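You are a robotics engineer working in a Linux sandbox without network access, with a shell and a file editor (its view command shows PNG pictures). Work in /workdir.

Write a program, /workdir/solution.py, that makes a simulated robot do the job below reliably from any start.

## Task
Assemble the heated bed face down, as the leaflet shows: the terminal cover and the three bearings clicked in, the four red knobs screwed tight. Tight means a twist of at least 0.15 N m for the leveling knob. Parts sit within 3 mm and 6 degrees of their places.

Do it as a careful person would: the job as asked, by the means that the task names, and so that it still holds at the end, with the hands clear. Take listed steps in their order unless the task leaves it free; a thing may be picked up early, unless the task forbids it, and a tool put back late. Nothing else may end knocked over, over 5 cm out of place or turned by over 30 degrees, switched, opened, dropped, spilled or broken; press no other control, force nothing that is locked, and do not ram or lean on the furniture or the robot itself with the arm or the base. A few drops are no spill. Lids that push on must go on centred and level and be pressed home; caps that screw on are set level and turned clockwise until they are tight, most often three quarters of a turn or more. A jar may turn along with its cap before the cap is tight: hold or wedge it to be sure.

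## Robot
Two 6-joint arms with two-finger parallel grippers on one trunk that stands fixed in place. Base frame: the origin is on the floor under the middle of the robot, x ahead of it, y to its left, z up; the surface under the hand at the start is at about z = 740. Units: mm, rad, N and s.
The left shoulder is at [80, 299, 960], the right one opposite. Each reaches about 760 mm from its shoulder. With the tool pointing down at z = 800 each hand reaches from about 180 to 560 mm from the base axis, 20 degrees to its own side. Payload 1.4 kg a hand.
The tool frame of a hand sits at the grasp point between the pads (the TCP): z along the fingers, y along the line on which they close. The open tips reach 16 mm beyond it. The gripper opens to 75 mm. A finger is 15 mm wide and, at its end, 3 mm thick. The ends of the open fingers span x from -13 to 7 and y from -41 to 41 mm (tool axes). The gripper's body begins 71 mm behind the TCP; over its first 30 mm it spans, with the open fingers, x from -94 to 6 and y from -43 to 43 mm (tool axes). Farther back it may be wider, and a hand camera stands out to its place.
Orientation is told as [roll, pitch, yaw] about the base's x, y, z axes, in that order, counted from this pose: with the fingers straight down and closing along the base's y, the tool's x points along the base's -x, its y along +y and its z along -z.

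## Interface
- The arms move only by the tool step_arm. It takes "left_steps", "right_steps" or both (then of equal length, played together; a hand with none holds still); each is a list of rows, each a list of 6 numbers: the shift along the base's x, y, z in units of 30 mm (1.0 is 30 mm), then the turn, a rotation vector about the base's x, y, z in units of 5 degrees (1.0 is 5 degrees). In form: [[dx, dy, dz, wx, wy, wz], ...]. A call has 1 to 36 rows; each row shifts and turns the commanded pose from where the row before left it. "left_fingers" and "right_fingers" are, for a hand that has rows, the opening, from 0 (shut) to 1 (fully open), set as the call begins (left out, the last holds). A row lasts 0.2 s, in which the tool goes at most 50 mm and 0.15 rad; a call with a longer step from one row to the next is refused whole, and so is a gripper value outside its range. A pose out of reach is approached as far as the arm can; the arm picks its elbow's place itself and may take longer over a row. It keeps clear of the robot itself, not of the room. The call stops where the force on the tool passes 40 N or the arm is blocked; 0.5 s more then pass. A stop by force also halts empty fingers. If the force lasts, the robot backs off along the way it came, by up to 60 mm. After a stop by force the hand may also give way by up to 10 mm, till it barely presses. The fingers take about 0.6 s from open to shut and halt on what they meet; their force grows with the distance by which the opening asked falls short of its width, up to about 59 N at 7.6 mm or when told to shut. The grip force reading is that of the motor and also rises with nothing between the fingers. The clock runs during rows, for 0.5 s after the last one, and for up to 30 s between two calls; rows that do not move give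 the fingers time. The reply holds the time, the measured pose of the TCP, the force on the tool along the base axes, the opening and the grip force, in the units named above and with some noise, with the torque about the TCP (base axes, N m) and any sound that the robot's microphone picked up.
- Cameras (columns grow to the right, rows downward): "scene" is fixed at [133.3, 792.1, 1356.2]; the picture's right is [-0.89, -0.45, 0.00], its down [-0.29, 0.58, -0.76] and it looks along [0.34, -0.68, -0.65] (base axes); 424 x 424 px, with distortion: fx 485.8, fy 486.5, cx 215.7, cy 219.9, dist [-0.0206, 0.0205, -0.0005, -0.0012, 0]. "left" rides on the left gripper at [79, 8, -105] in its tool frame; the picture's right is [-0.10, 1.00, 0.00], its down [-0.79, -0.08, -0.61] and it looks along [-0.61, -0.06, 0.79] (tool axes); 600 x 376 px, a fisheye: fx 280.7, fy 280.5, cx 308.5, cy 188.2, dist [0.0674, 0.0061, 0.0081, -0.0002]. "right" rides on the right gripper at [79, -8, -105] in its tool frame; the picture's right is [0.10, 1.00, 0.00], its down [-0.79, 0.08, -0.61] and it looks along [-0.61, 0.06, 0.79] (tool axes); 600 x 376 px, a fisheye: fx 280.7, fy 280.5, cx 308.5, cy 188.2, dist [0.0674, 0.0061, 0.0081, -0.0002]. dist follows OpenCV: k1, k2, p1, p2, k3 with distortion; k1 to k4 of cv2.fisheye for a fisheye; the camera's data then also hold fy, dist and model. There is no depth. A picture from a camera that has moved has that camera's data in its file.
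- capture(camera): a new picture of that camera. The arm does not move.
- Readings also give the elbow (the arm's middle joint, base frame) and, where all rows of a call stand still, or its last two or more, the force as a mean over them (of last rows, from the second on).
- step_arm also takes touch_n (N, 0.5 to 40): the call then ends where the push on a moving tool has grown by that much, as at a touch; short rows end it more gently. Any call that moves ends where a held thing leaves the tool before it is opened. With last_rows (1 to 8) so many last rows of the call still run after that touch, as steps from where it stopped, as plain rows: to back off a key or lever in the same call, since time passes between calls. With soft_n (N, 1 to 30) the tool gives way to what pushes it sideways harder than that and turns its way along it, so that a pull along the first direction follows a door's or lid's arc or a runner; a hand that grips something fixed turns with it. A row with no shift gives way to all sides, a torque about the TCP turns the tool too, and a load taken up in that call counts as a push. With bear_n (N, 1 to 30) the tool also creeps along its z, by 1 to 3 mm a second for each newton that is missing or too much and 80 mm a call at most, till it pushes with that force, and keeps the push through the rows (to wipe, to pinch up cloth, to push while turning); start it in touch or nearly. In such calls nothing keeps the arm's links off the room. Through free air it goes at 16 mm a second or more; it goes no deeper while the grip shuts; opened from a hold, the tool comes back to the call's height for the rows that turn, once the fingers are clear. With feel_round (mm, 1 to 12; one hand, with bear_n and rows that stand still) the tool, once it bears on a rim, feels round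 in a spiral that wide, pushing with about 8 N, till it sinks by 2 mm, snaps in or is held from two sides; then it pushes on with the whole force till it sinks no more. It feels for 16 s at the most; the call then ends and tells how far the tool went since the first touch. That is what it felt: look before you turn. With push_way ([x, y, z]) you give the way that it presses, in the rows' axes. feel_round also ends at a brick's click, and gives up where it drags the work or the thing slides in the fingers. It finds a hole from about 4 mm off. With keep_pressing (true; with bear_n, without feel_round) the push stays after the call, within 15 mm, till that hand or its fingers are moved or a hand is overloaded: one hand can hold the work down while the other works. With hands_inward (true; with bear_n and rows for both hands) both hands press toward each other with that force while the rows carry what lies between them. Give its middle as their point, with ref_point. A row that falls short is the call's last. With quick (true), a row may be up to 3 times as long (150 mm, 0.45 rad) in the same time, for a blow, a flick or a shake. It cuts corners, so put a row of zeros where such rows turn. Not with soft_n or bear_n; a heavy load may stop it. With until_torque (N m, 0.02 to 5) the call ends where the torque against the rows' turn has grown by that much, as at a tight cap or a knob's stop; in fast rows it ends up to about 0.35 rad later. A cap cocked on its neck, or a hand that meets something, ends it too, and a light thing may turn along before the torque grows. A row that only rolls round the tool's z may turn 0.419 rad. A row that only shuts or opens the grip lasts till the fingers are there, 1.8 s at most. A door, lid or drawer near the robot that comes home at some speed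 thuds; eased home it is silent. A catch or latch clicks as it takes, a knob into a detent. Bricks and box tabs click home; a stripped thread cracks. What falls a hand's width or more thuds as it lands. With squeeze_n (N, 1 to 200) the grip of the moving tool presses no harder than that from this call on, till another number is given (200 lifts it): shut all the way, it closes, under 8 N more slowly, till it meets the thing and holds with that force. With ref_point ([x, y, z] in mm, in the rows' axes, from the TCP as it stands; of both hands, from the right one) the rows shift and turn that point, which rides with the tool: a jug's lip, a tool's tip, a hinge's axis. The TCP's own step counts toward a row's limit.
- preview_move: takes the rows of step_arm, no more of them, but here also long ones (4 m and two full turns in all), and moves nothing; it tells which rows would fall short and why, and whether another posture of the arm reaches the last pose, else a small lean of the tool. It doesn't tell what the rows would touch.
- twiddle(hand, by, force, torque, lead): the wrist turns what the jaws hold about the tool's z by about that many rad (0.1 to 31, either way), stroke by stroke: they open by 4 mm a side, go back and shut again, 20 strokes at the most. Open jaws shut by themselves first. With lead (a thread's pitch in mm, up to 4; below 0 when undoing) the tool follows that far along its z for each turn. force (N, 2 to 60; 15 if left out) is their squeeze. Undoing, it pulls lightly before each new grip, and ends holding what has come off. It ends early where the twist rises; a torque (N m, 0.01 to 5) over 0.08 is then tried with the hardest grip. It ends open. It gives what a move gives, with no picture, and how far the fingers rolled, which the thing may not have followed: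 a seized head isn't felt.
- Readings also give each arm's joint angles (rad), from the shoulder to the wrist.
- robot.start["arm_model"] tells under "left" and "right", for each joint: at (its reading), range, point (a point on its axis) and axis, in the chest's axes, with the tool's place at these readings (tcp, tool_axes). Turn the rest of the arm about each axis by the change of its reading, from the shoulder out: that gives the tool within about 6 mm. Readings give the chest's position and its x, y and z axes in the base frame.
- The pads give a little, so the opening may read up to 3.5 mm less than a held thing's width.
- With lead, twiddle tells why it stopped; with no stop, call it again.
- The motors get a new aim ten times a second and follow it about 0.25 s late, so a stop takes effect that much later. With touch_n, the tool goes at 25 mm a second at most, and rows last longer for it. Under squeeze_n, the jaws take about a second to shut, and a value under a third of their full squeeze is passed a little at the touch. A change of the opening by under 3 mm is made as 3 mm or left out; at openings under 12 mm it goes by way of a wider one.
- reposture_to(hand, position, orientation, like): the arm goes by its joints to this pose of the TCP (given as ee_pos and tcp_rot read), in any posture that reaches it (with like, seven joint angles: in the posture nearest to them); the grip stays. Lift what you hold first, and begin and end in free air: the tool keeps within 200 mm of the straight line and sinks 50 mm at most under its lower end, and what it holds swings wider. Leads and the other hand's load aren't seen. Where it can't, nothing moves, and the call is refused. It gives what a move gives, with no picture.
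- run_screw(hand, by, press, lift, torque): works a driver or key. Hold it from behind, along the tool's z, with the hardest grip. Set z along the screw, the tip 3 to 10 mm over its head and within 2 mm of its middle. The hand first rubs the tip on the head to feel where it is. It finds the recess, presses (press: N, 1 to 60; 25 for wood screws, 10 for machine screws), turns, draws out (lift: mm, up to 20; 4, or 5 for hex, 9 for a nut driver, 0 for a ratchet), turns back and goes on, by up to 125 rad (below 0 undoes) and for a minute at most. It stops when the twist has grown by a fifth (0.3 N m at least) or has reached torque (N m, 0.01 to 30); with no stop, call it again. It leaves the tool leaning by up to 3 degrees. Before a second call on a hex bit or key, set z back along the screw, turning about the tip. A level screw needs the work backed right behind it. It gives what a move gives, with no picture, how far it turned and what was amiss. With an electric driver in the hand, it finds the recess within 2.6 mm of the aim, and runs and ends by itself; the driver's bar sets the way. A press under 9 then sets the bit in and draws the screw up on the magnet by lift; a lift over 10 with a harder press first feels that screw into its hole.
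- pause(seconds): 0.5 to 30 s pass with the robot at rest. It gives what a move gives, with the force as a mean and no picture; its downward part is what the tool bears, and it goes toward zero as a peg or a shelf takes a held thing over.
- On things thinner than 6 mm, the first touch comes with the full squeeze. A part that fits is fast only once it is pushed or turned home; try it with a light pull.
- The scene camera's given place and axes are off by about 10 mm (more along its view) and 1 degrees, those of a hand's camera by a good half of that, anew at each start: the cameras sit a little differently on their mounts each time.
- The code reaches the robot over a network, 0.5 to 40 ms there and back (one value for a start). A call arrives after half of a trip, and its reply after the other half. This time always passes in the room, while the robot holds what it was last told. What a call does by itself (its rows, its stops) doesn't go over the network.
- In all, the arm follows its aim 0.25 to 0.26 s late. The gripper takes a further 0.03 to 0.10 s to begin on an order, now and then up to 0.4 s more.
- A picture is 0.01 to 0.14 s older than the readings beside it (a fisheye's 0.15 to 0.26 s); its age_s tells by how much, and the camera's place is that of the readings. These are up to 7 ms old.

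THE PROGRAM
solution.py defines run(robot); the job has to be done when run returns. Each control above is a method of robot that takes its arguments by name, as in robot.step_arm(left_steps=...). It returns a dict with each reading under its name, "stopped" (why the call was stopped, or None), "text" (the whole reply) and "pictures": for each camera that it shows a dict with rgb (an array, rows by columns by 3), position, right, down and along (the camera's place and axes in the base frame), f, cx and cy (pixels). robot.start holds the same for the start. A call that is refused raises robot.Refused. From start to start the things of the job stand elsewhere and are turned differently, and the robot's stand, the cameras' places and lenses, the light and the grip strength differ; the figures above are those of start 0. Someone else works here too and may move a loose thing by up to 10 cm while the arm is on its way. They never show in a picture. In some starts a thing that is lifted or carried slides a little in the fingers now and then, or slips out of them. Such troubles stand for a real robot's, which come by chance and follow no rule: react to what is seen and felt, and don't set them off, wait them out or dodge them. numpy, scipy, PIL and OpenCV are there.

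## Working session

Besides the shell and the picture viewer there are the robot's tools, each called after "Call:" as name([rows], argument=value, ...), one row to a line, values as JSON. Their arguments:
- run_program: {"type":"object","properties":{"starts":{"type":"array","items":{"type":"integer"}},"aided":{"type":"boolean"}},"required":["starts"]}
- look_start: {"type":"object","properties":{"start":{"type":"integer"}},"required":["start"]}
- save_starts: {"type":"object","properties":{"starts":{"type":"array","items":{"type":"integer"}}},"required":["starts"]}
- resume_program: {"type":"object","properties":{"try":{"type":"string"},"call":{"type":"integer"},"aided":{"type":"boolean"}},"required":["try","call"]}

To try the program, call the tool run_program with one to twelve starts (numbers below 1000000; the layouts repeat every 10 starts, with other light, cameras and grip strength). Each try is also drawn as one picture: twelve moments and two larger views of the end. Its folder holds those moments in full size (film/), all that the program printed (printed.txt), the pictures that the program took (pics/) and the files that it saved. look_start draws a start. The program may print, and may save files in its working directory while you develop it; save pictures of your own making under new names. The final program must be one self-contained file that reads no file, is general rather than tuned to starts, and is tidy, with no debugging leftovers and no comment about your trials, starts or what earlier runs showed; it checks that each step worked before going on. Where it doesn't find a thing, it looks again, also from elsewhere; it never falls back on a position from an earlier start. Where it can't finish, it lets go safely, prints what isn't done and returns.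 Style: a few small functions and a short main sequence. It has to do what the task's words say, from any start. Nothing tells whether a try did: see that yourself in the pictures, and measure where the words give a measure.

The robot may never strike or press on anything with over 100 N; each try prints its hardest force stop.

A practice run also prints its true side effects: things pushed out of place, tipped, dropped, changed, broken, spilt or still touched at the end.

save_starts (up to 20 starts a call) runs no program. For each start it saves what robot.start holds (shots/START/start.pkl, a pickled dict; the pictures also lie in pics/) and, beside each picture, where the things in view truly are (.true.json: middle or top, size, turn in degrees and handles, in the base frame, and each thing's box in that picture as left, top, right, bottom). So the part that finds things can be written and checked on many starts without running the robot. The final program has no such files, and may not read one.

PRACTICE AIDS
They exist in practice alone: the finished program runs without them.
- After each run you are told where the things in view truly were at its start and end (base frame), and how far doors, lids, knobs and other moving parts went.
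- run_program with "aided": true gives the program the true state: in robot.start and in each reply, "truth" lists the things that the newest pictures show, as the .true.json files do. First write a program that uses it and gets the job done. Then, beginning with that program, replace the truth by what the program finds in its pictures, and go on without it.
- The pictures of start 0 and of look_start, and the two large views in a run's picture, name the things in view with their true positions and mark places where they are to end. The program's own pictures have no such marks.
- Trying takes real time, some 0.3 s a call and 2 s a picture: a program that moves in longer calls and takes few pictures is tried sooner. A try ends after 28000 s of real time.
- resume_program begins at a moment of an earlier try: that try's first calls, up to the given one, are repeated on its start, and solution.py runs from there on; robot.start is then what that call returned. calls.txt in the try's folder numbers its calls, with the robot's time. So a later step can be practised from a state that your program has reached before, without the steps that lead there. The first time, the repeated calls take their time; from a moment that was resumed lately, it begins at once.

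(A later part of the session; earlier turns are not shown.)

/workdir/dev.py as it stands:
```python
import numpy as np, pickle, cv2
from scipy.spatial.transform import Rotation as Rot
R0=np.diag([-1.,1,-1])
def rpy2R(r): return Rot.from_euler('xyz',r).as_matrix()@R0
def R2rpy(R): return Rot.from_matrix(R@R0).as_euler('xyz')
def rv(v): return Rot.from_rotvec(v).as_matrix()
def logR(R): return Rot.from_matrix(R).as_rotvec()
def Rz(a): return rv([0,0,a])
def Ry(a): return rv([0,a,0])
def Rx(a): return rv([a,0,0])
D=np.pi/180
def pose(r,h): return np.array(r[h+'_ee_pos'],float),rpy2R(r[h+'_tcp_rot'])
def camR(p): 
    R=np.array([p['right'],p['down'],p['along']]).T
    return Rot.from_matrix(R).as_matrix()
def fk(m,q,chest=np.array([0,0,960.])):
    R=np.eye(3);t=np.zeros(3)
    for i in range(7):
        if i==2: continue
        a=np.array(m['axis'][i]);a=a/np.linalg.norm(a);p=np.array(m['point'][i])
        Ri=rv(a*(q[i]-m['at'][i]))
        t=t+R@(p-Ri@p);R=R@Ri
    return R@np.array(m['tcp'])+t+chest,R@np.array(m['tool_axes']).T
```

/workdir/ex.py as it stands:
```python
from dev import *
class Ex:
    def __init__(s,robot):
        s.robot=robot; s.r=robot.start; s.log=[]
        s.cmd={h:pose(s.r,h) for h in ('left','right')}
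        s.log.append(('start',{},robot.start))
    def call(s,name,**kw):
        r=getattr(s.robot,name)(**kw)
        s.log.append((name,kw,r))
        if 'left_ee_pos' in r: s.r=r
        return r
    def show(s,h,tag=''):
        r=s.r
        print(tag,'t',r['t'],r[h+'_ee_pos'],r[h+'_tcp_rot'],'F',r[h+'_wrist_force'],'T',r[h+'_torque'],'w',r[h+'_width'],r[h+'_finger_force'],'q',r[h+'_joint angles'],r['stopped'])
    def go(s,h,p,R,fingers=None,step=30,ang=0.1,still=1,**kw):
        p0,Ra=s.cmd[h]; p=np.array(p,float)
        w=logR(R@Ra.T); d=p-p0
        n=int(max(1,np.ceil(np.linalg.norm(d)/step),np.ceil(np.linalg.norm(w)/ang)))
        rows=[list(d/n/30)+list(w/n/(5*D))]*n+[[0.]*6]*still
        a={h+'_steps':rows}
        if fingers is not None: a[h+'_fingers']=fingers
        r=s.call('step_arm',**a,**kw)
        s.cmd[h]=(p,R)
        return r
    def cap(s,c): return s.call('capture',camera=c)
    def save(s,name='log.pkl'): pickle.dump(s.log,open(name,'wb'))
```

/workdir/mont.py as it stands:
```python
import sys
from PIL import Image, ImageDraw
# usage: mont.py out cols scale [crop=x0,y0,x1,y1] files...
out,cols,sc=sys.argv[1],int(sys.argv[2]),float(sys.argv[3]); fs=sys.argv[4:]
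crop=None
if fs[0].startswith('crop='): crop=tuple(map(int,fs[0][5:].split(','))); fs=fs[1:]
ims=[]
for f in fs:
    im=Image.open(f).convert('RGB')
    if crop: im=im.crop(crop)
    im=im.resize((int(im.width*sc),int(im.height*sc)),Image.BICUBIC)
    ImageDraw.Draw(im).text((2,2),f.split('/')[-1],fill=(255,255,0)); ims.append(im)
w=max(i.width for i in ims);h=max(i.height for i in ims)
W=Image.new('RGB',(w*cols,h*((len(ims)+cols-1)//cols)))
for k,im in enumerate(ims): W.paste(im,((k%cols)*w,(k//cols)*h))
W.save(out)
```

```bash
cd /workdir; cat >> dev.py <<'E'
# ---- nominal arm, joint vector a (6, right-handed, same for both arms)
SIDE={'left':1,'right':-1}
def q2a(h,q):
    s=SIDE[h]; return np.array([-s*q[0],q[1],q[3],q[4],s*(q[5]-np.pi/2),s*q[6]])
L1=264.;L2=np.hypot(245,60);B2=np.arctan2(60,245)
def chain(h,a):
    """joint points, joint axes, tcp, R"""
    p=np.array([60,300.*SIDE[h],960]);R=Rz(a[0]);P=[p];A=[np.array([0,0,1.])]
    p=p+R@[20,0,0];P.append(p);A.append(R[:,1]);R=R@Ry(a[1])
    p=p+R@[0,0,264];P.append(p);A.append(R[:,1]);R=R@Ry(a[2]-np.pi/2)
    p=p+R@[245,0,60];P.append(p);A.append(R[:,1]);R=R@Ry(a[3]-np.pi/2)
    p=p+R@[0,0,-74];P.append(p);A.append(R[:,0]);R=R@Rx(a[4])
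    P.append(p);A.append(R[:,2]);R=R@Rz(a[5])
    return np.array(P),np.array(A),p+R@[-44,0,-166.3],R@R0
def FK(h,a): return chain(h,a)[2:]
def JAC(h,a):
    P,A,p,R=chain(h,a); return np.vstack([np.cross(A,p-P).T,A.T])
def wrap(x): return (x+np.pi)%(2*np.pi)-np.pi
def IK(h,p,R):
    W=p-R@[44,0,166.3]-[60,300*SIDE[h],960]
    a0=np.arctan2(W[1],W[0]); Rl=Rz(-a0)@R@R0; z=Rl[:,2]
    pit=np.arctan2(z[0],z[2]); a4=-np.arcsin(z[1])
    Q=(Ry(pit)@Rx(a4)).T@Rl; a5=np.arctan2(Q[1,0],Q[0,0])
    r=np.hypot(W[0],W[1])-20+74*np.sin(pit); zz=W[2]+74*np.cos(pit)
    d=np.hypot(r,zz); c=(d*d-L1*L1-L2*L2)/(2*L1*L2)
    if abs(c)>1: return None
    b=np.arccos(c); a1=np.arctan2(r,zz)-np.arctan2(L2*np.sin(b),L1+L2*np.cos(b)); a2=b+B2
    return np.array([a0,a1,a2,pit+np.pi-a1-a2,a4,a5])
np.set_printoptions(precision=4,suppress=True,linewidth=170)
E
python3 -c "
from dev import *
L=pickle.load(open('runs/003_start0/log.pkl','rb'))
for n,kw,r in L:
    if 'left_ee_pos' not in r: continue
    for h in ('left','right'):
        if n!='start' and h+'_steps' not in kw: continue
        a=q2a(h,r[h+'_joint angles']);p,R=FK(h,a); p2,R2=pose(r,h)
        print(h,np.round(p-p2,1),np.round(logR(R@R2.T),4),IK(h,p2,R2)-a)
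"
cat > solution.py <<'E'
import os,sys
sys.path.insert(0,'/workdir')
from ex import *
def run(robot):
    e=Ex(robot); h='left'; rec=[]
    e.go('right',[280,-330,980],R0)
    for p,R in (([420,200,860],R0),([600,100,860],Rz(-20*D)@Ry(-25*D)@R0)):
        e.go(h,p,R)
        a0=IK(h,np.array(p,float),R)
        seq=list(range(0,12))+list(range(12,-12,-1))+list(range(-12,1))
        for k in seq:
            a=a0+k*np.array([.003,.003,-.003,.008,.008,.008])
            r=e.go(h,*FK(h,a),still=0)
            m=IK(h,*pose(r,h))
            rec.append((a,m,r))
            print(k,np.round(1000*(m-a0),1),np.round(1000*(a-m),1),r[h+'_wrist_force'],r[h+'_torque'])
    e.save()
E
```

```text
left [-0.2  0.   0. ] [-0.001  -0.0007 -0.    ] [-0.0007  0.0015 -0.0012  0.0004  0.0009  0.0007]
right [ 0.3  0.  -0.2] [ 0.0012 -0.0017 -0.001 ] [ 0.0005  0.0011 -0.0019  0.0029  0.0004  0.0005]
left [-0.2 -0.3  0. ] [-0.001  -0.0007 -0.001 ] [ 0.0006  0.0015 -0.0011  0.0004  0.0009  0.0004]
left [-0.2 -0.3  0. ] [-0.001  -0.0007 -0.001 ] [ 0.0006  0.0015 -0.0011  0.0004  0.0009  0.0004]
left [-0.2 -0.3  0. ] [-0.001  -0.0007 -0.001 ] [ 0.0006  0.0015 -0.0011  0.0004  0.0009  0.0004]
right [-0.3  0.2 -0.2] [0.0015 0.0015 0.002 ] [-0.     -0.0004 -0.0006 -0.0006 -0.0013 -0.002 ]
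left [0.  0.1 0.2] [-0.0004  0.0009 -0.0001] [-0.0005 -0.0003  0.0016 -0.0021  0.0008 -0.0002]
left [ 0.3  0.1 -0.1] [0.0012 0.0001 0.0014] [ 0.0002 -0.0014  0.0021 -0.001  -0.0019  0.0003]
left [-0.  -0.2 -0.8] [ 0.0007  0.0014 -0.0019] [-0.0001 -0.0014  0.0002 -0.0003  0.0018  0.0009]
left [-0.1 -0.1  0.3] [ 0.0011 -0.0005  0.0006] [ 0.0007  0.0004  0.0002 -0.0007 -0.0016 -0.0006]
left [0.1 0.1 0.3] [-0.0013 -0.0006  0.0003] [-0.0005  0.001  -0.001   0.001   0.001  -0.0002]
left [ 0.3  0.7 -0.2] [-0.0001  0.0001  0.0016] [-0.0017  0.0019 -0.0049  0.0029  0.0001  0.0001]
left [ 0.2  0.2 -0.2] [-0.0001 -0.0007  0.001 ] [-0.0008 -0.0002 -0.0004  0.0013  0.     -0.0002]
right [-0.2  0.1  0.3] [-0.0001  0.0008 -0.    ] [-0.0004  0.0003  0.0007 -0.0018  0.      0.0004]
right [ 0.4 -0.2 -0.1] [ 0.0011 -0.0002 -0.    ] [ 0.001  -0.0013  0.002  -0.0004 -0.001  -0.0009]
right [-0.   0.4  0. ] [0.0003 0.0001 0.0001] [-0.0008 -0.0002  0.0006 -0.0004 -0.0004  0.0007]
```

Call:
run_program(starts=[0])

```text
start 0: the program ran to its end; ended at 80 s after 101 calls; force stops 0; side effects: none; picture: runs/004_start0/film.png
truly, at the start (base frame, mm): heated bed middle [470.0, 100.0, 763.0], turned -90.0 degrees; silicone spacer middle [638.0, 140.0, 749.0], turned -167.0 degrees; silicone spacer middle [310.0, 474.0, 749.0], turned 56.0 degrees; silicone spacer middle [471.0, 228.0, 749.0], turned -121.0 degrees; silicone spacer middle [309.0, 434.0, 749.0], turned 115.0 degrees; bed carriage middle [441.0, -232.0, 752.0], turned -83.0 degrees; terminal cover middle [523.0, 428.0, 747.0], turned 69.0 degrees; linear bearing middle [402.0, 329.0, 747.0], turned -77.0 degrees; linear bearing middle [315.0, 232.0, 747.0], turned -21.0 degrees; linear bearing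 middle [602.0, 303.0, 747.0], turned -72.0 degrees; leveling knob middle [331.0, 20.0, 746.0], turned 42.0 degrees; leveling knob middle [534.0, -90.0, 746.0], turned 155.0 degrees; leveling knob middle [459.0, -67.0, 746.0], turned 168.0 degrees; leveling knob middle [296.0, -202.0, 746.0], turned -168.0 degrees; bearing rest middle [505.0, 310.0, 748.0], turned -90.0 degrees
truly, at the end (base frame, mm): heated bed middle [470.0, 100.0, 763.0], turned -90.0 degrees; silicone spacer middle [638.0, 140.0, 749.0], turned -167.0 degrees; silicone spacer middle [310.0, 474.0, 749.0], turned 56.0 degrees; silicone spacer middle [471.0, 228.0, 749.0], turned -121.0 degrees; silicone spacer middle [309.0, 434.0, 749.0], turned 115.0 degrees; bed carriage middle [441.0, -232.0, 752.0], turned -83.0 degrees; terminal cover middle [523.0, 428.0, 747.0], turned 69.0 degrees; linear bearing middle [402.0, 329.0, 747.0], turned -77.0 degrees; linear bearing middle [315.0, 232.0, 747.0], turned -21.0 degrees; linear bearing middle [602.0, 303.0, 747.0], turned -72.0 degrees; leveling knob middle [331.0, 20.0, 746.0], turned 42.0 degrees; leveling knob middle [534.0, -90.0, 746.0], turned 155.0 degrees; leveling knob middle [459.0, -67.0, 746.0], turned 168.0 degrees; leveling knob middle [296.0, -202.0, 746.0], turned -168.0 degrees; leaflet middle [786.0, 100.0, 873.0], turned -93.0 degrees; bearing rest middle [505.0, 310.0, 748.0], turned -90.0 degrees
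8, -0.4, -0.2] [0.09, 0.06, 0.08]
-4 [ -4.8   7.6   6.5  -5.6 -15.8 -19.2] [ -7.2 -19.6   5.5 -26.4 -16.2 -12.8] [-2.3, 1.6, -1.5] [0.04, 0.03, 0.07]
-5 [ -6.6  -4.2  37.2 -36.3 -24.9 -27.5] [ -8.4 -10.8 -22.2  -3.7 -15.1 -12.5] [6.6, -2.3, -0.7] [0.09, 0.13, 0.1]
-6 [ -9.1  -4.5  40.7 -47.1 -34.2 -36. ] [ -8.9 -13.5 -22.7  -0.9 -13.8 -12. ] [11.4, -3.6, -0.4] [0.07, 0.1, 0.06]
-7 [-12.5  -3.2  37.9 -49.2 -42.  -43.6] [ -8.5 -17.8 -16.9  -6.8 -14.  -12.4] [0.3, 0.4, -1.3] [0.04, 0.02, 0.08]
-8 [-17.1  -1.3  34.3 -49.1 -47.4 -50.3] [ -6.9 -22.7 -10.3 -14.9 -16.6 -13.7] [5.0, -2.4, -1.4] [0.04, 0.06, 0.09]
-9 [-18.4 -10.1  50.6 -69.8 -61.4 -56.9] [ -8.6 -16.9 -23.6  -2.2 -10.6 -15.1] [10.0, -4.2, 0.1] [0.07, 0.08, 0.09]
-10 [-25.   -9.3  45.2 -72.5 -68.6 -66. ] [ -5.  -20.7 -15.2  -7.5 -11.4 -14. ] [7.9, -2.8, -0.2] [0.09, 0.04, 0.03]
-11 [-26.4 -11.3  49.8 -85.7 -71.7 -74.1] [ -6.6 -21.7 -16.8  -2.3 -16.3 -13.9] [0.1, 0.3, -1.6] [0.07, 0.02, 0.08]
-12 [-28.5 -10.4  46.7 -84.6 -80.  -81.9] [ -7.5 -25.6 -10.7 -11.4 -16.  -14.1] [0.9, 0.3, -0.9] [0.05, 0.05, 0.04]
-11 [-29.4 -12.6  50.7 -89.2 -81.2 -83.7] [ -3.6 -20.4 -17.7   1.2  -6.8  -4.3] [11.7, -3.4, -0.1] [0.07, 0.1, 0.05]
-10 [ -27.9  -27.8   82.9 -103.3  -80.3  -82.5] [ -2.1  -2.2 -52.9  23.3   0.3   2.5] [8.1, -3.9, 0.1] [0.01, 0.08, -0.01]
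-9 [-26.2 -20.4  68.  -94.1 -78.  -82.3] [ -0.8  -6.6 -41.   22.1   6.   10.3] [-1.3, 0.2, -1.9] [-0.04, -0.07, -0.06]
-8 [-25.9 -21.8  70.9 -96.1 -72.9 -76.3] [  1.9  -2.2 -46.9  32.1   8.9  12.3] [-0.8, 1.3, -2.5] [-0.07, -0.03, -0.08]
-7 [-24.5 -25.7  78.3 -95.  -71.  -69.8] [  3.5   4.7 -57.3  39.   15.   13.8] [-1.4, 0.5, -2.0] [-0.07, -0.07, -0.1]
-6 [-23.6 -21.5  50.1 -73.6 -66.  -59.8] [  5.6   3.5 -32.1  25.6  18.   11.8] [-3.5, 0.2, -1.7] [-0.05, -0.06, -0.09]
-5 [-22.9 -22.7  52.9 -75.  -55.1 -52.4] [  7.9   7.7 -37.9  35.   15.1  12.4] [4.9, -2.3, 0.2] [-0.06, -0.06, -0.09]
-4 [-19.2 -19.7  47.  -62.6 -47.9 -45.3] [  7.2   7.7 -35.   30.6  15.9  13.3] [-1.8, 0.3, -1.5] [-0.05, -0.04, -0.07]
-3 [-16.9 -29.5  76.  -72.1 -41.6 -37.7] [  7.9  20.5 -67.   48.1  17.6  13.7] [8.4, -3.9, 0.8] [-0.02, 0.02, -0.1]
-2 [-14.7 -25.4  73.1 -66.8 -30.9 -30.8] [  8.7  19.4 -67.1  50.8  14.9  14.8] [3.2, -1.4, 0.0] [-0.06, -0.03, -0.07]
-1 [ -9.6 -23.2  69.2 -59.4 -27.  -22.9] [  6.6  20.2 -66.2  51.4  19.   14.9] [4.4, -1.4, -0.5] [-0.05, -0.04, -0.07]
0 [ -7.4 -19.   60.1 -36.7 -12.7 -12.2] [  7.4  19.  -60.1  36.7  12.7  12.2] [-7.1, 2.1, -1.8] [-0.05, -0.09, -0.14]
```

```bash
cd /workdir; head -49 runs/004_start0/printed.txt | cut -c1-130; python3 -c "
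from dev import *
L=pickle.load(open('runs/004_start0/log.pkl','rb'))
print([r['t'] for n,k,r in L[:30]])"
```

```text
0 [  2.4 -22.3  37.8 -12.1   1.3  -9.4] [ -2.4  22.3 -37.8  12.1  -1.3   9.4] [-7.6, 2.2, -1.1] [0.05, 0.0, -0.09]
1 [  3.2 -20.4  26.8  -9.8   2.9  -3.2] [ -0.2  23.4 -29.8  17.8   5.1  11.2] [-6.3, 2.2, -1.1] [-0.05, -0.06, -0.07]
2 [  4.6 -19.2  24.9  -8.2   2.7   2.4] [  1.4  25.2 -30.9  24.2  13.3  13.6] [-5.7, 0.9, 0.1] [-0.09, 0.01, -0.04]
3 [ 7.4 -8.2 11.8  8.1  9.4 11.6] [  1.6  17.2 -20.8  15.9  14.6  12.4] [-7.6, 2.4, -0.9] [-0.05, -0.06, -0.07]
4 [ 8.1 -8.  11.2 11.  17.9 21.9] [  3.9  20.  -23.2  21.   14.1  10.1] [-6.0, 1.7, -0.4] [-0.09, -0.05, -0.04]
5 [ 8.1 -7.1  9.8 20.  29.  29. ] [  6.9  22.1 -24.8  20.   11.   11. ] [-7.2, 1.1, -0.8] [-0.02, -0.06, -0.07]
6 [13.3 -1.2 -1.2 36.  34.1 35.8] [  4.7  19.2 -16.8  12.   13.9  12.2] [-7.3, 1.2, 0.4] [-0.08, -0.01, -0.05]
7 [14.5  0.2 -2.8 40.3 40.  41.6] [  6.5  20.8 -18.2  15.7  16.   14.4] [-6.5, 0.9, -0.5] [-0.09, -0.01, -0.06]
8 [16.9  0.5 -3.4 45.5 50.9 51.4] [  7.1  23.5 -20.6  18.5  13.1  12.6] [-5.4, 1.9, -0.8] [-0.07, -0.08, -0.04]
9 [23.2  3.3 -3.6 55.6 54.2 55. ] [  3.8  23.7 -23.4  16.4  17.8  17. ] [-7.7, 1.2, -1.1] [-0.12, -0.03, -0.08]
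10 [24.8  9.7 -9.7 66.7 64.9 64.5] [  5.2  20.3 -20.3  13.3  15.1  15.5] [-7.7, 1.3, -0.4] [-0.11, -0.04, -0.03]
11 [ 28.2  11.3 -13.1  74.7  72.   72.3] [  4.8  21.7 -19.9  13.3  16.   15.7] [-6.5, 1.5, -1.5] [-0.07, -0.04, -0.05]
12 [ 31.5  11.6 -12.1  76.3  78.   81.2] [  4.5  24.4 -23.9  19.7  18.   14.8] [-6.3, 1.7, -1.1] [-0.08, 0.0, -0.05]
11 [ 30.7  12.1 -12.8  77.5  80.7  83.1] [  2.3  20.9 -20.2  10.5   7.3   4.9] [-6.7, 2.3, 0.0] [-0.1, -0.05, -0.03]
10 [ 30.1  12.2 -13.2  75.6  80.4  83.7] [ -0.1  17.8 -16.8   4.4  -0.4  -3.7] [-3.4, 0.6, -1.5] [-0.01, -0.01, 0.0]
9 [ 28.7  13.5 -15.3  76.5  78.3  81.9] [ -1.7  13.5 -11.7  -4.5  -6.3  -9.9] [-4.3, 0.8, -0.5] [0.04, 0.03, 0.04]
8 [ 27.3  12.8 -14.   72.5  75.4  77.3] [ -3.3  11.2 -10.   -8.5 -11.4 -13.3] [-3.9, 0.5, -0.3] [0.08, 0.07, 0.05]
7 [ 26.3  12.8 -14.3  62.2  68.8  66.3] [ -5.3   8.2  -6.7  -6.2 -12.8 -10.3] [0.5, 0.7, 0.6] [0.06, 0.04, 0.03]
6 [ 25.9  11.2 -11.8  54.4  61.8  60.5] [ -7.9   6.8  -6.2  -6.4 -13.8 -12.5] [1.7, 0.0, 1.0] [0.07, 0.03, 0.09]
5 [ 23.6  11.7 -12.9  46.6  53.1  51.7] [ -8.6   3.3  -2.1  -6.6 -13.1 -11.7] [-0.4, 0.4, -0.1] [0.06, 0.05, 0.02]
4 [ 20.3  11.1 -11.8  38.1  45.2  45.9] [ -8.3   0.9  -0.2  -6.1 -13.2 -13.9] [2.4, 0.5, 0.7] [0.06, 0.04, 0.05]
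3 [ 14.6  10.1 -10.4  29.3  39.6  35.6] [ -5.6  -1.1   1.4  -5.3 -15.6 -11.6] [3.4, -0.3, 1.5] [0.12, 0.08, 0.05]
2 [ 12.5  10.8 -10.1  20.2  30.5  29.6] [ -6.5  -4.8   4.1  -4.2 -14.5 -13.6] [4.4, -0.4, 1.2] [0.1, 0.04, 0.06]
1 [10.   9.6  1.2  8.1 23.9 23.1] [ -7.   -6.6  -4.2  -0.1 -15.9 -15.1] [4.9, -1.0, 0.3] [0.1, 0.07, 0.07]
0 [ 6.7  9.5  2.1  4.4 13.4 16.3] [ -6.7  -9.5  -2.1  -4.4 -13.4 -16.3] [3.2, 0.5, 0.2] [0.08, 0.02, 0.09]
-1 [3.2 9.8 1.4 5.2 8.2 6.8] [ -6.2 -12.8   1.6 -13.2 -16.2 -14.8] [2.1, -0.2, -0.6] [0.09, 0.05, 0.05]
-2 [ 2.   9.   2.  -1.3 -2.4 -2. ] [ -8.  -15.    4.  -14.7 -13.6 -14. ] [3.7, -0.6, -0.5] [0.05, 0.02, 0.05]
-3 [ -2.6   8.5   3.9 -16.5  -8.3  -9.4] [ -6.4 -17.5   5.1  -7.5 -15.7 -14.6] [6.6, -0.9, 0.3] [0.09, 0.02, 0.05]
-4 [ -4.1   8.9   8.4 -24.  -20.  -16.8] [ -7.9 -20.9   3.6  -8.  -12.  -15.2] [7.8, -1.0, 0.1] [0.07, 0.05, 0.09]
-5 [ -8.1   4.6  12.  -33.3 -25.  -26.8] [ -6.9 -19.6   3.   -6.7 -15.  -13.2] [7.3, -1.5, -0.1] [0.04, 0.02, 0.04]
-6 [-10.9   5.3  10.4 -32.7 -32.2 -34. ] [ -7.1 -23.3   7.6 -15.3 -15.8 -14. ] [5.3, -1.4, -0.3] [0.09, 0.02, 0.08]
-7 [-12.2   0.8  12.9 -43.7 -41.9 -41.6] [ -8.8 -21.8   8.1 -12.3 -14.1 -14.4] [7.2, -1.2, -0.4] [0.09, 0.04, 0.05]
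-8 [-15.6  -1.2  16.  -49.9 -50.3 -52.2] [ -8.4 -22.8   8.  -14.1 -13.7 -11.8] [5.6, -0.2, -0.2] [0.07, 0.11, 0.05]
-9 [-21.5  -1.8  18.9 -61.2 -55.8 -56.3] [ -5.5 -25.2   8.1 -10.8 -16.2 -15.7] [6.5, -1.7, -0.4] [0.05, 0.03, 0.05]
-10 [-22.9  -3.3  21.5 -65.5 -64.6 -63.8] [ -7.1 -26.7   8.5 -14.5 -15.4 -16.2] [6.8, -0.4, -1.3] [0.08, 0.03, 0.04]
-11 [-25.3  -9.7  26.9 -74.8 -76.5 -74.4] [ -7.7 -23.3   6.1 -13.2 -11.5 -13.6] [7.9, -0.1, -1.3] [0.07, 0.06, 0.04]
-12 [-27.8 -12.8  26.2 -83.3 -80.9 -81.9] [ -8.2 -23.2   9.8 -12.7 -15.1 -14.1] [6.7, -0.8, 0.7] [0.08, 0.08, 0.06]
-11 [-27.1 -13.2  26.7 -83.9 -86.1 -85.6] [ -5.9 -19.8   6.3  -4.1  -1.9  -2.4] [4.5, -0.4, 1.1] [0.01, -0.01, 0.03]
-10 [-25.8 -12.7  25.9 -83.1 -84.1 -85.9] [ -4.2 -17.3   4.1   3.1   4.1   5.9] [2.4, -1.0, -0.7] [0.07, -0.02, 0.05]
-9 [-25.8 -13.2  26.6 -82.1 -81.2 -83.9] [ -1.2 -13.8   0.4  10.1   9.2  11.9] [0.6, 0.0, -1.2] [-0.09, -0.04, -0.04]
-8 [-24.2 -12.7  26.3 -74.1 -74.9 -73.5] [  0.2 -11.3  -2.3  10.1  10.9   9.5] [-0.1, 1.0, -1.6] [-0.1, -0.05, -0.05]
-7 [-22.9 -12.8  25.8 -67.4 -66.6 -68.9] [ 1.9 -8.2 -4.8 11.4 10.6 12.9] [1.0, 1.2, -0.7] [-0.05, -0.03, -0.06]
-6 [-21.4 -12.8  27.1 -66.2 -61.7 -62.4] [ 3.4 -5.2 -9.1 18.2 13.7 14.4] [0.9, 0.4, -1.5] [-0.08, -0.08, -0.06]
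-5 [-19.4 -12.9  26.8 -58.1 -55.7 -53.4] [  4.4  -2.1 -11.8  18.1  15.7  13.4] [-0.7, 0.5, -0.6] [-0.08, -0.06, -0.06]
-4 [-18.3 -12.7  25.5 -52.8 -47.1 -46.6] [  6.3   0.7 -13.5  20.8  15.1  14.6] [-2.2, -0.2, -2.2] [-0.04, -0.06, -0.07]
-3 [-13.8 -11.5  24.2 -43.6 -40.6 -38.1] [  4.8   2.5 -15.2  19.6  16.6  14.1] [-1.8, 0.1, -1.2] [-0.05, -0.04, -0.06]
-2 [-11.2 -11.1  23.5 -29.  -30.2 -32.7] [  5.2   5.1 -17.5  13.   14.2  16.7] [-6.0, 1.6, -1.8] [-0.09, -0.08, -0.06]
-1 [ -8.3 -10.5  23.1 -22.7 -22.4 -26.7] [  5.3   7.5 -20.1  14.7  14.4  18.7] [-5.1, 0.9, -1.0] [-0.08, -0.04, -0.02]
0 [ -6.5 -10.2  22.1 -18.7 -15.9 -12.4] [  6.5  10.2 -22.1  18.7  15.9  12.4] [-3.9, 0.1, -1.8] [-0.07, -0.06, -0.06]
[0.0, 2.7, 4.8, 5.6, 6.3, 7.0, 7.7, 8.4, 9.1, 9.8, 10.6, 11.3, 12.0, 12.7, 13.4, 14.1, 14.8, 15.6, 16.3, 17.0, 17.7, 18.4, 19.1, 19.8, 20.5, 21.2, 22.0, 22.7, 23.4, 24.1]
```

```bash
cd /workdir; python3 -c "
from dev import *
L=pickle.load(open('runs/004_start0/log.pkl','rb'))
h='left'
p,R=pose(L[0][2],h)
for i,(n,kw,r) in enumerate(L):
    if 'left_steps' not in kw: continue
    for row in kw['left_steps']:
        p=p+30*np.array(row[:3]);R=rv(np.array(row[3:])*5*D)@R
    pm,Rm=pose(r,h)
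    if i>51: print(i,r['t'],np.round(p,1),np.round(pm-p,1),np.round(1000*logR(Rm@R.T)),r['left_joint angles'],r['left_wrist_force'],r[\"left joints allow a turn about the tool's z of\"])
"
```

```text
52 42.4 [600. 100. 860.] [ 7.6 -0.9 13.2] [-23. -31.  15.] [0.349, 1.206, 0.0, 0.393, 1.07, 1.569, 0.019] [-5.7, 2.9, -0.1] [2.094, -2.094]
53 43.2 [600. 100. 860.] [10.3 -1.6 19.3] [-25. -45.  13.] [0.349, 1.208, 0.0, 0.37, 1.077, 1.569, 0.017] [0.4, 0.6, 1.9] [2.094, -2.094]
54 44.1 [599.4 103.1 858.8] [ 9.1 -3.8 18.6] [-29. -42.   1.] [0.349, 1.203, 0.0, 0.384, 1.075, 1.571, 0.017] [1.3, 0.4, 2.5] [2.094, -2.094]
55 45.2 [598.9 106.2 857.6] [ 1.6 -2.1  4.4] [-12.  -5.  -7.] [0.347, 1.204, 0.0, 0.429, 1.077, 1.578, 0.017] [-4.9, 2.0, -0.7] [2.094, -2.094]
56 45.9 [598.3 109.3 856.4] [ 2.5 -3.4  5.4] [-15. -13. -17.] [0.346, 1.194, 0.0, 0.45, 1.066, 1.581, 0.017] [3.9, -1.9, 0.9] [2.094, -2.094]
57 46.6 [597.6 112.3 855.3] [ 3.6 -4.7  6.1] [-17. -18. -21.] [0.344, 1.201, 0.0, 0.44, 1.073, 1.588, 0.023] [-0.3, 0.3, 0.2] [2.094, -2.094]
58 47.5 [597.  115.4 854.1] [-0.3 -3.8 -0.2] [ -8.  -3. -18.] [0.344, 1.196, 0.0, 0.475, 1.07, 1.602, 0.037] [-2.8, 0.8, 0.1] [2.094, -1.92]
59 48.2 [596.3 118.5 853. ] [ 0.4 -6.1  0.5] [-12.  -8. -24.] [0.344, 1.197, 0.0, 0.469, 1.073, 1.606, 0.04] [-5.3, 2.0, -1.6] [2.094, -1.92]
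60 49.0 [595.7 121.5 851.9] [-0.1 -6.3  1.5] [-12.  -9. -26.] [0.342, 1.194, 0.0, 0.48, 1.075, 1.614, 0.047] [-1.3, 0.1, 0.0] [2.094, -1.92]
61 49.9 [595.  124.6 850.8] [-0.2 -5.6 -0.5] [-12.  -7. -23.] [0.337, 1.196, 0.0, 0.485, 1.079, 1.623, 0.056] [0.5, 0.1, -0.4] [2.094, -1.92]
62 50.6 [594.3 127.7 849.8] [ 0.4 -6.3  1.9] [-14. -12. -24.] [0.335, 1.189, 0.0, 0.492, 1.079, 1.63, 0.063] [1.8, -1.6, 0.1] [2.094, -1.92]
63 51.4 [593.6 130.7 848.7] [ 1.1 -7.   8. ] [-16. -17. -24.] [0.333, 1.203, 0.0, 0.443, 1.117, 1.637, 0.073] [-8.3, 2.5, -0.8] [2.094, -1.92]
64 52.1 [592.8 133.8 847.7] [ 2.5 -7.1  9.3] [-21. -23. -26.] [0.328, 1.199, 0.0, 0.45, 1.115, 1.644, 0.08] [-3.1, 0.8, -0.2] [2.094, -1.92]
65 52.8 [592.1 136.8 846.7] [ 4.  -7.7 10.1] [-18. -30. -24.] [0.326, 1.199, 0.0, 0.452, 1.115, 1.656, 0.089] [-2.3, 0.2, 1.5] [2.094, -1.92]
66 53.5 [592.8 133.8 847.7] [ 2.5 -4.   8.8] [-10. -20. -11.] [0.326, 1.203, 0.0, 0.445, 1.122, 1.656, 0.089] [-4.9, 1.6, -0.7] [2.094, -1.92]
67 54.3 [593.6 130.7 848.7] [ 1.3 -1.3  7.8] [ -3. -15.   2.] [0.328, 1.196, 0.0, 0.459, 1.115, 1.656, 0.087] [0.5, -0.9, 1.2] [2.094, -1.92]
68 55.0 [594.3 127.7 849.8] [-2.7  1.7  2.4] [ 7.  2. 11.] [0.328, 1.19, 0.0, 0.483, 1.108, 1.655, 0.087] [4.9, -1.8, 0.9] [2.094, -1.92]
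69 55.7 [595.  124.6 850.8] [-2.5  3.1  2.5] [ 9.  6. 16.] [0.33, 1.197, 0.0, 0.464, 1.115, 1.649, 0.082] [-5.3, 1.7, -0.6] [2.094, -1.92]
70 56.4 [595.7 121.5 851.9] [-1.9  4.   0.9] [11.  4. 19.] [0.332, 1.189, 0.0, 0.487, 1.093, 1.642, 0.073] [5.4, -1.5, 0.9] [2.094, -1.92]
71 57.1 [596.3 118.5 853. ] [-2.1  5.3 -0.4] [10.  9. 24.] [0.333, 1.194, 0.0, 0.478, 1.094, 1.635, 0.07] [-0.8, 0.3, 0.1] [2.094, -1.92]
72 57.8 [597.  115.4 854.1] [-2.9  6.8 -1.3] [17. 14. 26.] [0.335, 1.192, 0.0, 0.482, 1.089, 1.632, 0.059] [1.8, 0.8, 0.8] [2.094, -1.92]
73 58.6 [597.6 112.3 855.3] [-2.8  6.8 -2.3] [17. 13. 27.] [0.337, 1.19, 0.0, 0.483, 1.08, 1.623, 0.052] [2.4, -1.5, 1.1] [2.094, -2.094]
74 59.3 [598.3 109.3 856.4] [-2.5  7.4 -2.9] [14. 14. 26.] [0.339, 1.19, 0.0, 0.483, 1.073, 1.613, 0.044] [4.0, -1.1, -0.1] [2.094, -2.094]
75 60.0 [598.9 106.2 857.6] [-3.1  7.4 -4. ] [16. 21. 25.] [0.342, 1.194, 0.0, 0.478, 1.075, 1.604, 0.035] [-0.4, -0.2, -1.4] [2.094, -2.094]
76 60.7 [599.4 103.1 858.8] [-2.2  6.8 -4.8] [18. 15. 25.] [0.347, 1.187, 0.0, 0.49, 1.056, 1.599, 0.026] [6.7, -2.8, 1.5] [2.094, -2.094]
77 61.5 [600. 100. 860.] [-1.7  7.2 -5.5] [12. 16. 27.] [0.347, 1.185, 0.0, 0.496, 1.045, 1.587, 0.021] [6.8, -2.7, 2.2] [2.094, -2.094]
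78 62.3 [600.5  96.9 861.2] [-3.1  7.1 -8. ] [13. 24. 25.] [0.351, 1.185, 0.0, 0.499, 1.038, 1.576, 0.012] [4.5, -1.5, -0.4] [2.094, -2.094]
79 63.0 [601.1  93.8 862.5] [-2.9  7.4 -9. ] [20. 25. 22.] [0.354, 1.189, 0.0, 0.494, 1.037, 1.574, 0.002] [2.4, -0.2, -0.7] [2.094, -2.094]
80 63.8 [601.6  90.7 863.8] [-3.1  8.1 -9.8] [21. 27. 24.] [0.356, 1.19, 0.0, 0.492, 1.033, 1.566, -0.007] [1.8, -0.4, -0.2] [2.094, -2.094]
81 64.5 [602.1  87.6 865.1] [ -4.4   8.4 -11. ] [23. 35. 26.] [0.36, 1.192, 0.0, 0.487, 1.035, 1.557, -0.014] [-2.3, 1.6, -1.5] [2.094, -2.094]
82 65.2 [602.5  84.5 866.4] [ -3.5   8.7 -13.4] [21. 32. 26.] [0.361, 1.183, 0.0, 0.511, 1.009, 1.548, -0.023] [6.6, -2.3, -0.7] [2.094, -2.094]
83 65.9 [603.   81.4 867.7] [ -3.2   8.7 -14.9] [20. 33. 26.] [0.365, 1.18, 0.0, 0.52, 0.993, 1.539, -0.03] [11.4, -3.6, -0.4] [1.92, -2.094]
84 66.6 [603.4  78.3 869.1] [ -3.8   8.7 -16. ] [22. 37. 26.] [0.368, 1.183, 0.0, 0.515, 0.993, 1.531, -0.038] [0.3, 0.4, -1.3] [1.92, -2.094]
85 67.3 [603.8  75.2 870.4] [ -4.9   8.6 -17.2] [26. 42. 27.] [0.372, 1.182, 0.0, 0.515, 0.991, 1.525, -0.045] [5.0, -2.4, -1.4] [1.92, -2.094]
86 68.0 [604.2  72.1 871.8] [ -4.1   8.2 -17.4] [18. 40. 27.] [0.374, 1.178, 0.0, 0.522, 0.976, 1.511, -0.051] [10.0, -4.2, 0.1] [1.92, -2.094]
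87 69.0 [604.5  69.  873.3] [ -4.6   6.4 -17.4] [20. 40. 23.] [0.38, 1.175, 0.0, 0.525, 0.969, 1.506, -0.061] [7.9, -2.8, -0.2] [1.92, -2.094]
88 69.8 [604.9  65.9 874.7] [ -3.2   7.7 -18.2] [23. 36. 27.] [0.38, 1.176, 0.0, 0.522, 0.96, 1.501, -0.07] [0.1, 0.3, -1.6] [1.92, -2.094]
89 70.5 [605.2  62.7 876.1] [ -4.1   8.7 -19.1] [25. 43. 28.] [0.384, 1.176, 0.0, 0.522, 0.958, 1.494, -0.077] [0.9, 0.3, -0.9] [1.92, -2.094]
90 71.2 [604.9  65.9 874.7] [ -3.6   4.7 -17.4] [18. 33. 11.] [0.384, 1.169, 0.0, 0.534, 0.949, 1.494, -0.077] [11.7, -3.4, -0.1] [1.92, -2.094]
91 72.1 [604.5  69.  873.3] [ -4.5   3.2 -16.8] [13. 29. -0.] [0.382, 1.161, 0.0, 0.555, 0.942, 1.494, -0.077] [8.1, -3.9, 0.1] [1.92, -2.094]
92 72.8 [604.2  72.1 871.8] [ -3.5   1.3 -15.4] [  9.  23. -11.] [0.382, 1.164, 0.0, 0.548, 0.946, 1.496, -0.077] [-1.3, 0.2, -1.9] [1.92, -2.094]
93 73.5 [603.8  75.2 870.4] [ -2.8  -1.1 -14. ] [  4.  16. -17.] [0.38, 1.164, 0.0, 0.546, 0.948, 1.501, -0.07] [-0.8, 1.3, -2.5] [1.92, -2.094]
94 74.2 [603.4  78.3 869.1] [ -3.4  -2.9 -13. ] [ -2.  14. -23.] [0.379, 1.164, 0.0, 0.548, 0.951, 1.503, -0.065] [-1.4, 0.5, -2.0] [1.92, -2.094]
95 75.0 [603.   81.4 867.7] [-2.3 -5.3 -6.4] [ -9.   6. -24.] [0.379, 1.169, 0.0, 0.518, 0.972, 1.508, -0.054] [-3.5, 0.2, -1.7] [1.92, -2.094]
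96 75.8 [602.5  84.5 866.4] [-1.2 -6.6 -5.3] [ -9.  -2. -26.] [0.377, 1.164, 0.0, 0.527, 0.969, 1.517, -0.047] [4.9, -2.3, 0.2] [2.094, -2.094]
97 76.5 [602.1  87.6 865.1] [-1.5 -6.1 -4.7] [ -9.  -1. -26.] [0.375, 1.168, 0.0, 0.52, 0.983, 1.527, -0.04] [-1.8, 0.3, -1.5] [2.094, -2.094]
98 77.2 [601.6  90.7 863.8] [-2.8 -6.3 -6.5] [-10.   2. -28.] [0.372, 1.161, 0.0, 0.545, 0.976, 1.532, -0.031] [8.4, -3.9, 0.8] [2.094, -2.094]
99 77.9 [601.1  93.8 862.5] [-2.3 -6.5 -7. ] [ -8.  -1. -29.] [0.37, 1.162, 0.0, 0.545, 0.979, 1.543, -0.024] [3.2, -1.4, 0.0] [2.094, -2.094]
100 78.6 [600.5  96.9 861.2] [-1.6 -6.1 -6.2] [-12.  -1. -28.] [0.365, 1.162, 0.0, 0.546, 0.984, 1.546, -0.017] [4.4, -1.4, -0.5] [2.094, -2.094]
101 79.5 [600. 100. 860.] [-3.6 -4.9 -5.9] [ -4.   6. -24.] [0.363, 1.169, 0.0, 0.534, 1.007, 1.56, -0.007] [-7.1, 2.1, -1.8] [2.094, -2.094]
```

```bash
cd /workdir; cat > solution.py <<'E'
import os,sys
sys.path.insert(0,'/workdir')
from ex import *
def run(robot):
    e=Ex(robot); h='left'
    e.go('right',[280,-330,980],R0)
    def look(h,p,yaw,tilt,az=0):
        R=Rz(az*D)@Ry(-tilt*D)@Rz((yaw-az)*D)@R0
        e.go(h,p,R,still=3); e.cap(h)
    look(h,[480,100,900],0,-10,-25)
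    look(h,[500,100,850],0,0,-25)
    look(h,[450,100,830],0,0,-25)
    look(h,[400,100,830],0,10,-25)
    look(h,[470,60,830],-90,0,-25)
    look(h,[470,130,830],-90,0,-25)
    look(h,[470,140,830],60,0,-25)
    look(h,[470,170,850],90,0,-25)
    look(h,[570,100,810],0,25,-25)
    look(h,[550,140,800],-20,20,-25)
    look(h,[500,300,880],0,0,0)
    look(h,[505,310,790],0,0,0)
    look(h,[523,428,780],0,10,0)
    look(h,[402,329,790],0,0,0)
    look(h,[330,450,790],0,0,0)
    for f in (0.75,0.5,0.25,0.0):
        e.go(h,[330,450,850],R0,fingers=f,still=5); e.cap(h)
    e.go(h,[300,400,950],R0,fingers=1)
    h='right'
    look(h,[470,-232,900],0,-10,0)
    look(h,[440,-232,840],0,0,0)
    look(h,[400,-232,800],0,15,0)
    look(h,[440,-232,790],0,0,0)
    look(h,[440,-232,840],90,0,0)
    look(h,[440,-250,790],90,0,0)
    look(h,[440,-232,840],-90,0,0)
    look(h,[440,-210,790],-90,0,0)
    look(h,[440,-232,850],45,0,0)
    look(h,[331,20,790],45,0,45)
    look(h,[331,20,765],45,0,45)
    look(h,[331,20,850],45,0,45)
    e.save()
E
```

```text
(no output)
```

Call:
run_program(starts=[0], aided=true)

```text
start 0: the program ran to its end; ended at 85 s after 64 calls; force stops 0; side effects: none; picture: runs/005_start0/film.png
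truly, at the start (base frame, mm): heated bed middle [470.0, 100.0, 763.0], turned -90.0 degrees; silicone spacer middle [638.0, 140.0, 749.0], turned -167.0 degrees; silicone spacer middle [310.0, 474.0, 749.0], turned 56.0 degrees; silicone spacer middle [471.0, 228.0, 749.0], turned -121.0 degrees; silicone spacer middle [309.0, 434.0, 749.0], turned 115.0 degrees; bed carriage middle [441.0, -232.0, 752.0], turned -83.0 degrees; terminal cover middle [523.0, 428.0, 747.0], turned 69.0 degrees; linear bearing middle [402.0, 329.0, 747.0], turned -77.0 degrees; linear bearing middle [315.0, 232.0, 747.0], turned -21.0 degrees; linear bearing middle [602.0, 303.0, 747.0], turned -72.0 degrees; leveling knob middle [331.0, 20.0, 746.0], turned 42.0 degrees; leveling knob middle [534.0, -90.0, 746.0], turned 155.0 degrees; leveling knob middle [459.0, -67.0, 746.0], turned 168.0 degrees; leveling knob middle [296.0, -202.0, 746.0], turned -168.0 degrees; bearing rest middle [505.0, 310.0, 748.0], turned -90.0 degrees
truly, at the end (base frame, mm): heated bed middle [470.0, 100.0, 763.0], turned -90.0 degrees; silicone spacer middle [638.0, 140.0, 749.0], turned -167.0 degrees; silicone spacer middle [310.0, 474.0, 749.0], turned 56.0 degrees; silicone spacer middle [471.0, 228.0, 749.0], turned -121.0 degrees; silicone spacer middle [309.0, 434.0, 749.0], turned 115.0 degrees; bed carriage middle [441.0, -232.0, 752.0], turned -83.0 degrees; terminal cover middle [523.0, 428.0, 747.0], turned 69.0 degrees; linear bearing middle [402.0, 329.0, 747.0], turned -77.0 degrees; linear bearing middle [315.0, 232.0, 747.0], turned -21.0 degrees; linear bearing middle [602.0, 303.0, 747.0], turned -72.0 degrees; leveling knob middle [331.0, 20.0, 746.0], turned 42.0 degrees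; leveling knob middle [534.0, -90.0, 746.0], turned 155.0 degrees; leveling knob middle [459.0, -67.0, 746.0], turned 168.0 degrees; leveling knob middle [296.0, -202.0, 746.0], turned -168.0 degrees; bearing rest middle [505.0, 310.0, 748.0], turned -90.0 degrees
```

```bash
cd /workdir; P=runs/005_start0/pics; ls $P | grep png | tr '\n' ' '; python3 mont.py v/a.png 3 1 $(ls $P/*left.png | sed -n 2,16p)
```

```text
000_left.png 000_right.png 000_scene.png 003_left.png 006_left.png 008_left.png 010_left.png 013_left.png 015_left.png 018_left.png 020_left.png 023_left.png 025_left.png 027_left.png 030_left.png 032_left.png 034_left.png 037_left.png 039_left.png 041_left.png 044_left.png 046_left.png 050_right.png 052_right.png 054_right.png 057_right.png 059_right.png 062_right.png 065_right.png 067_right.png 070_right.png 072_right.png 074_right.png 077_right.png 
```

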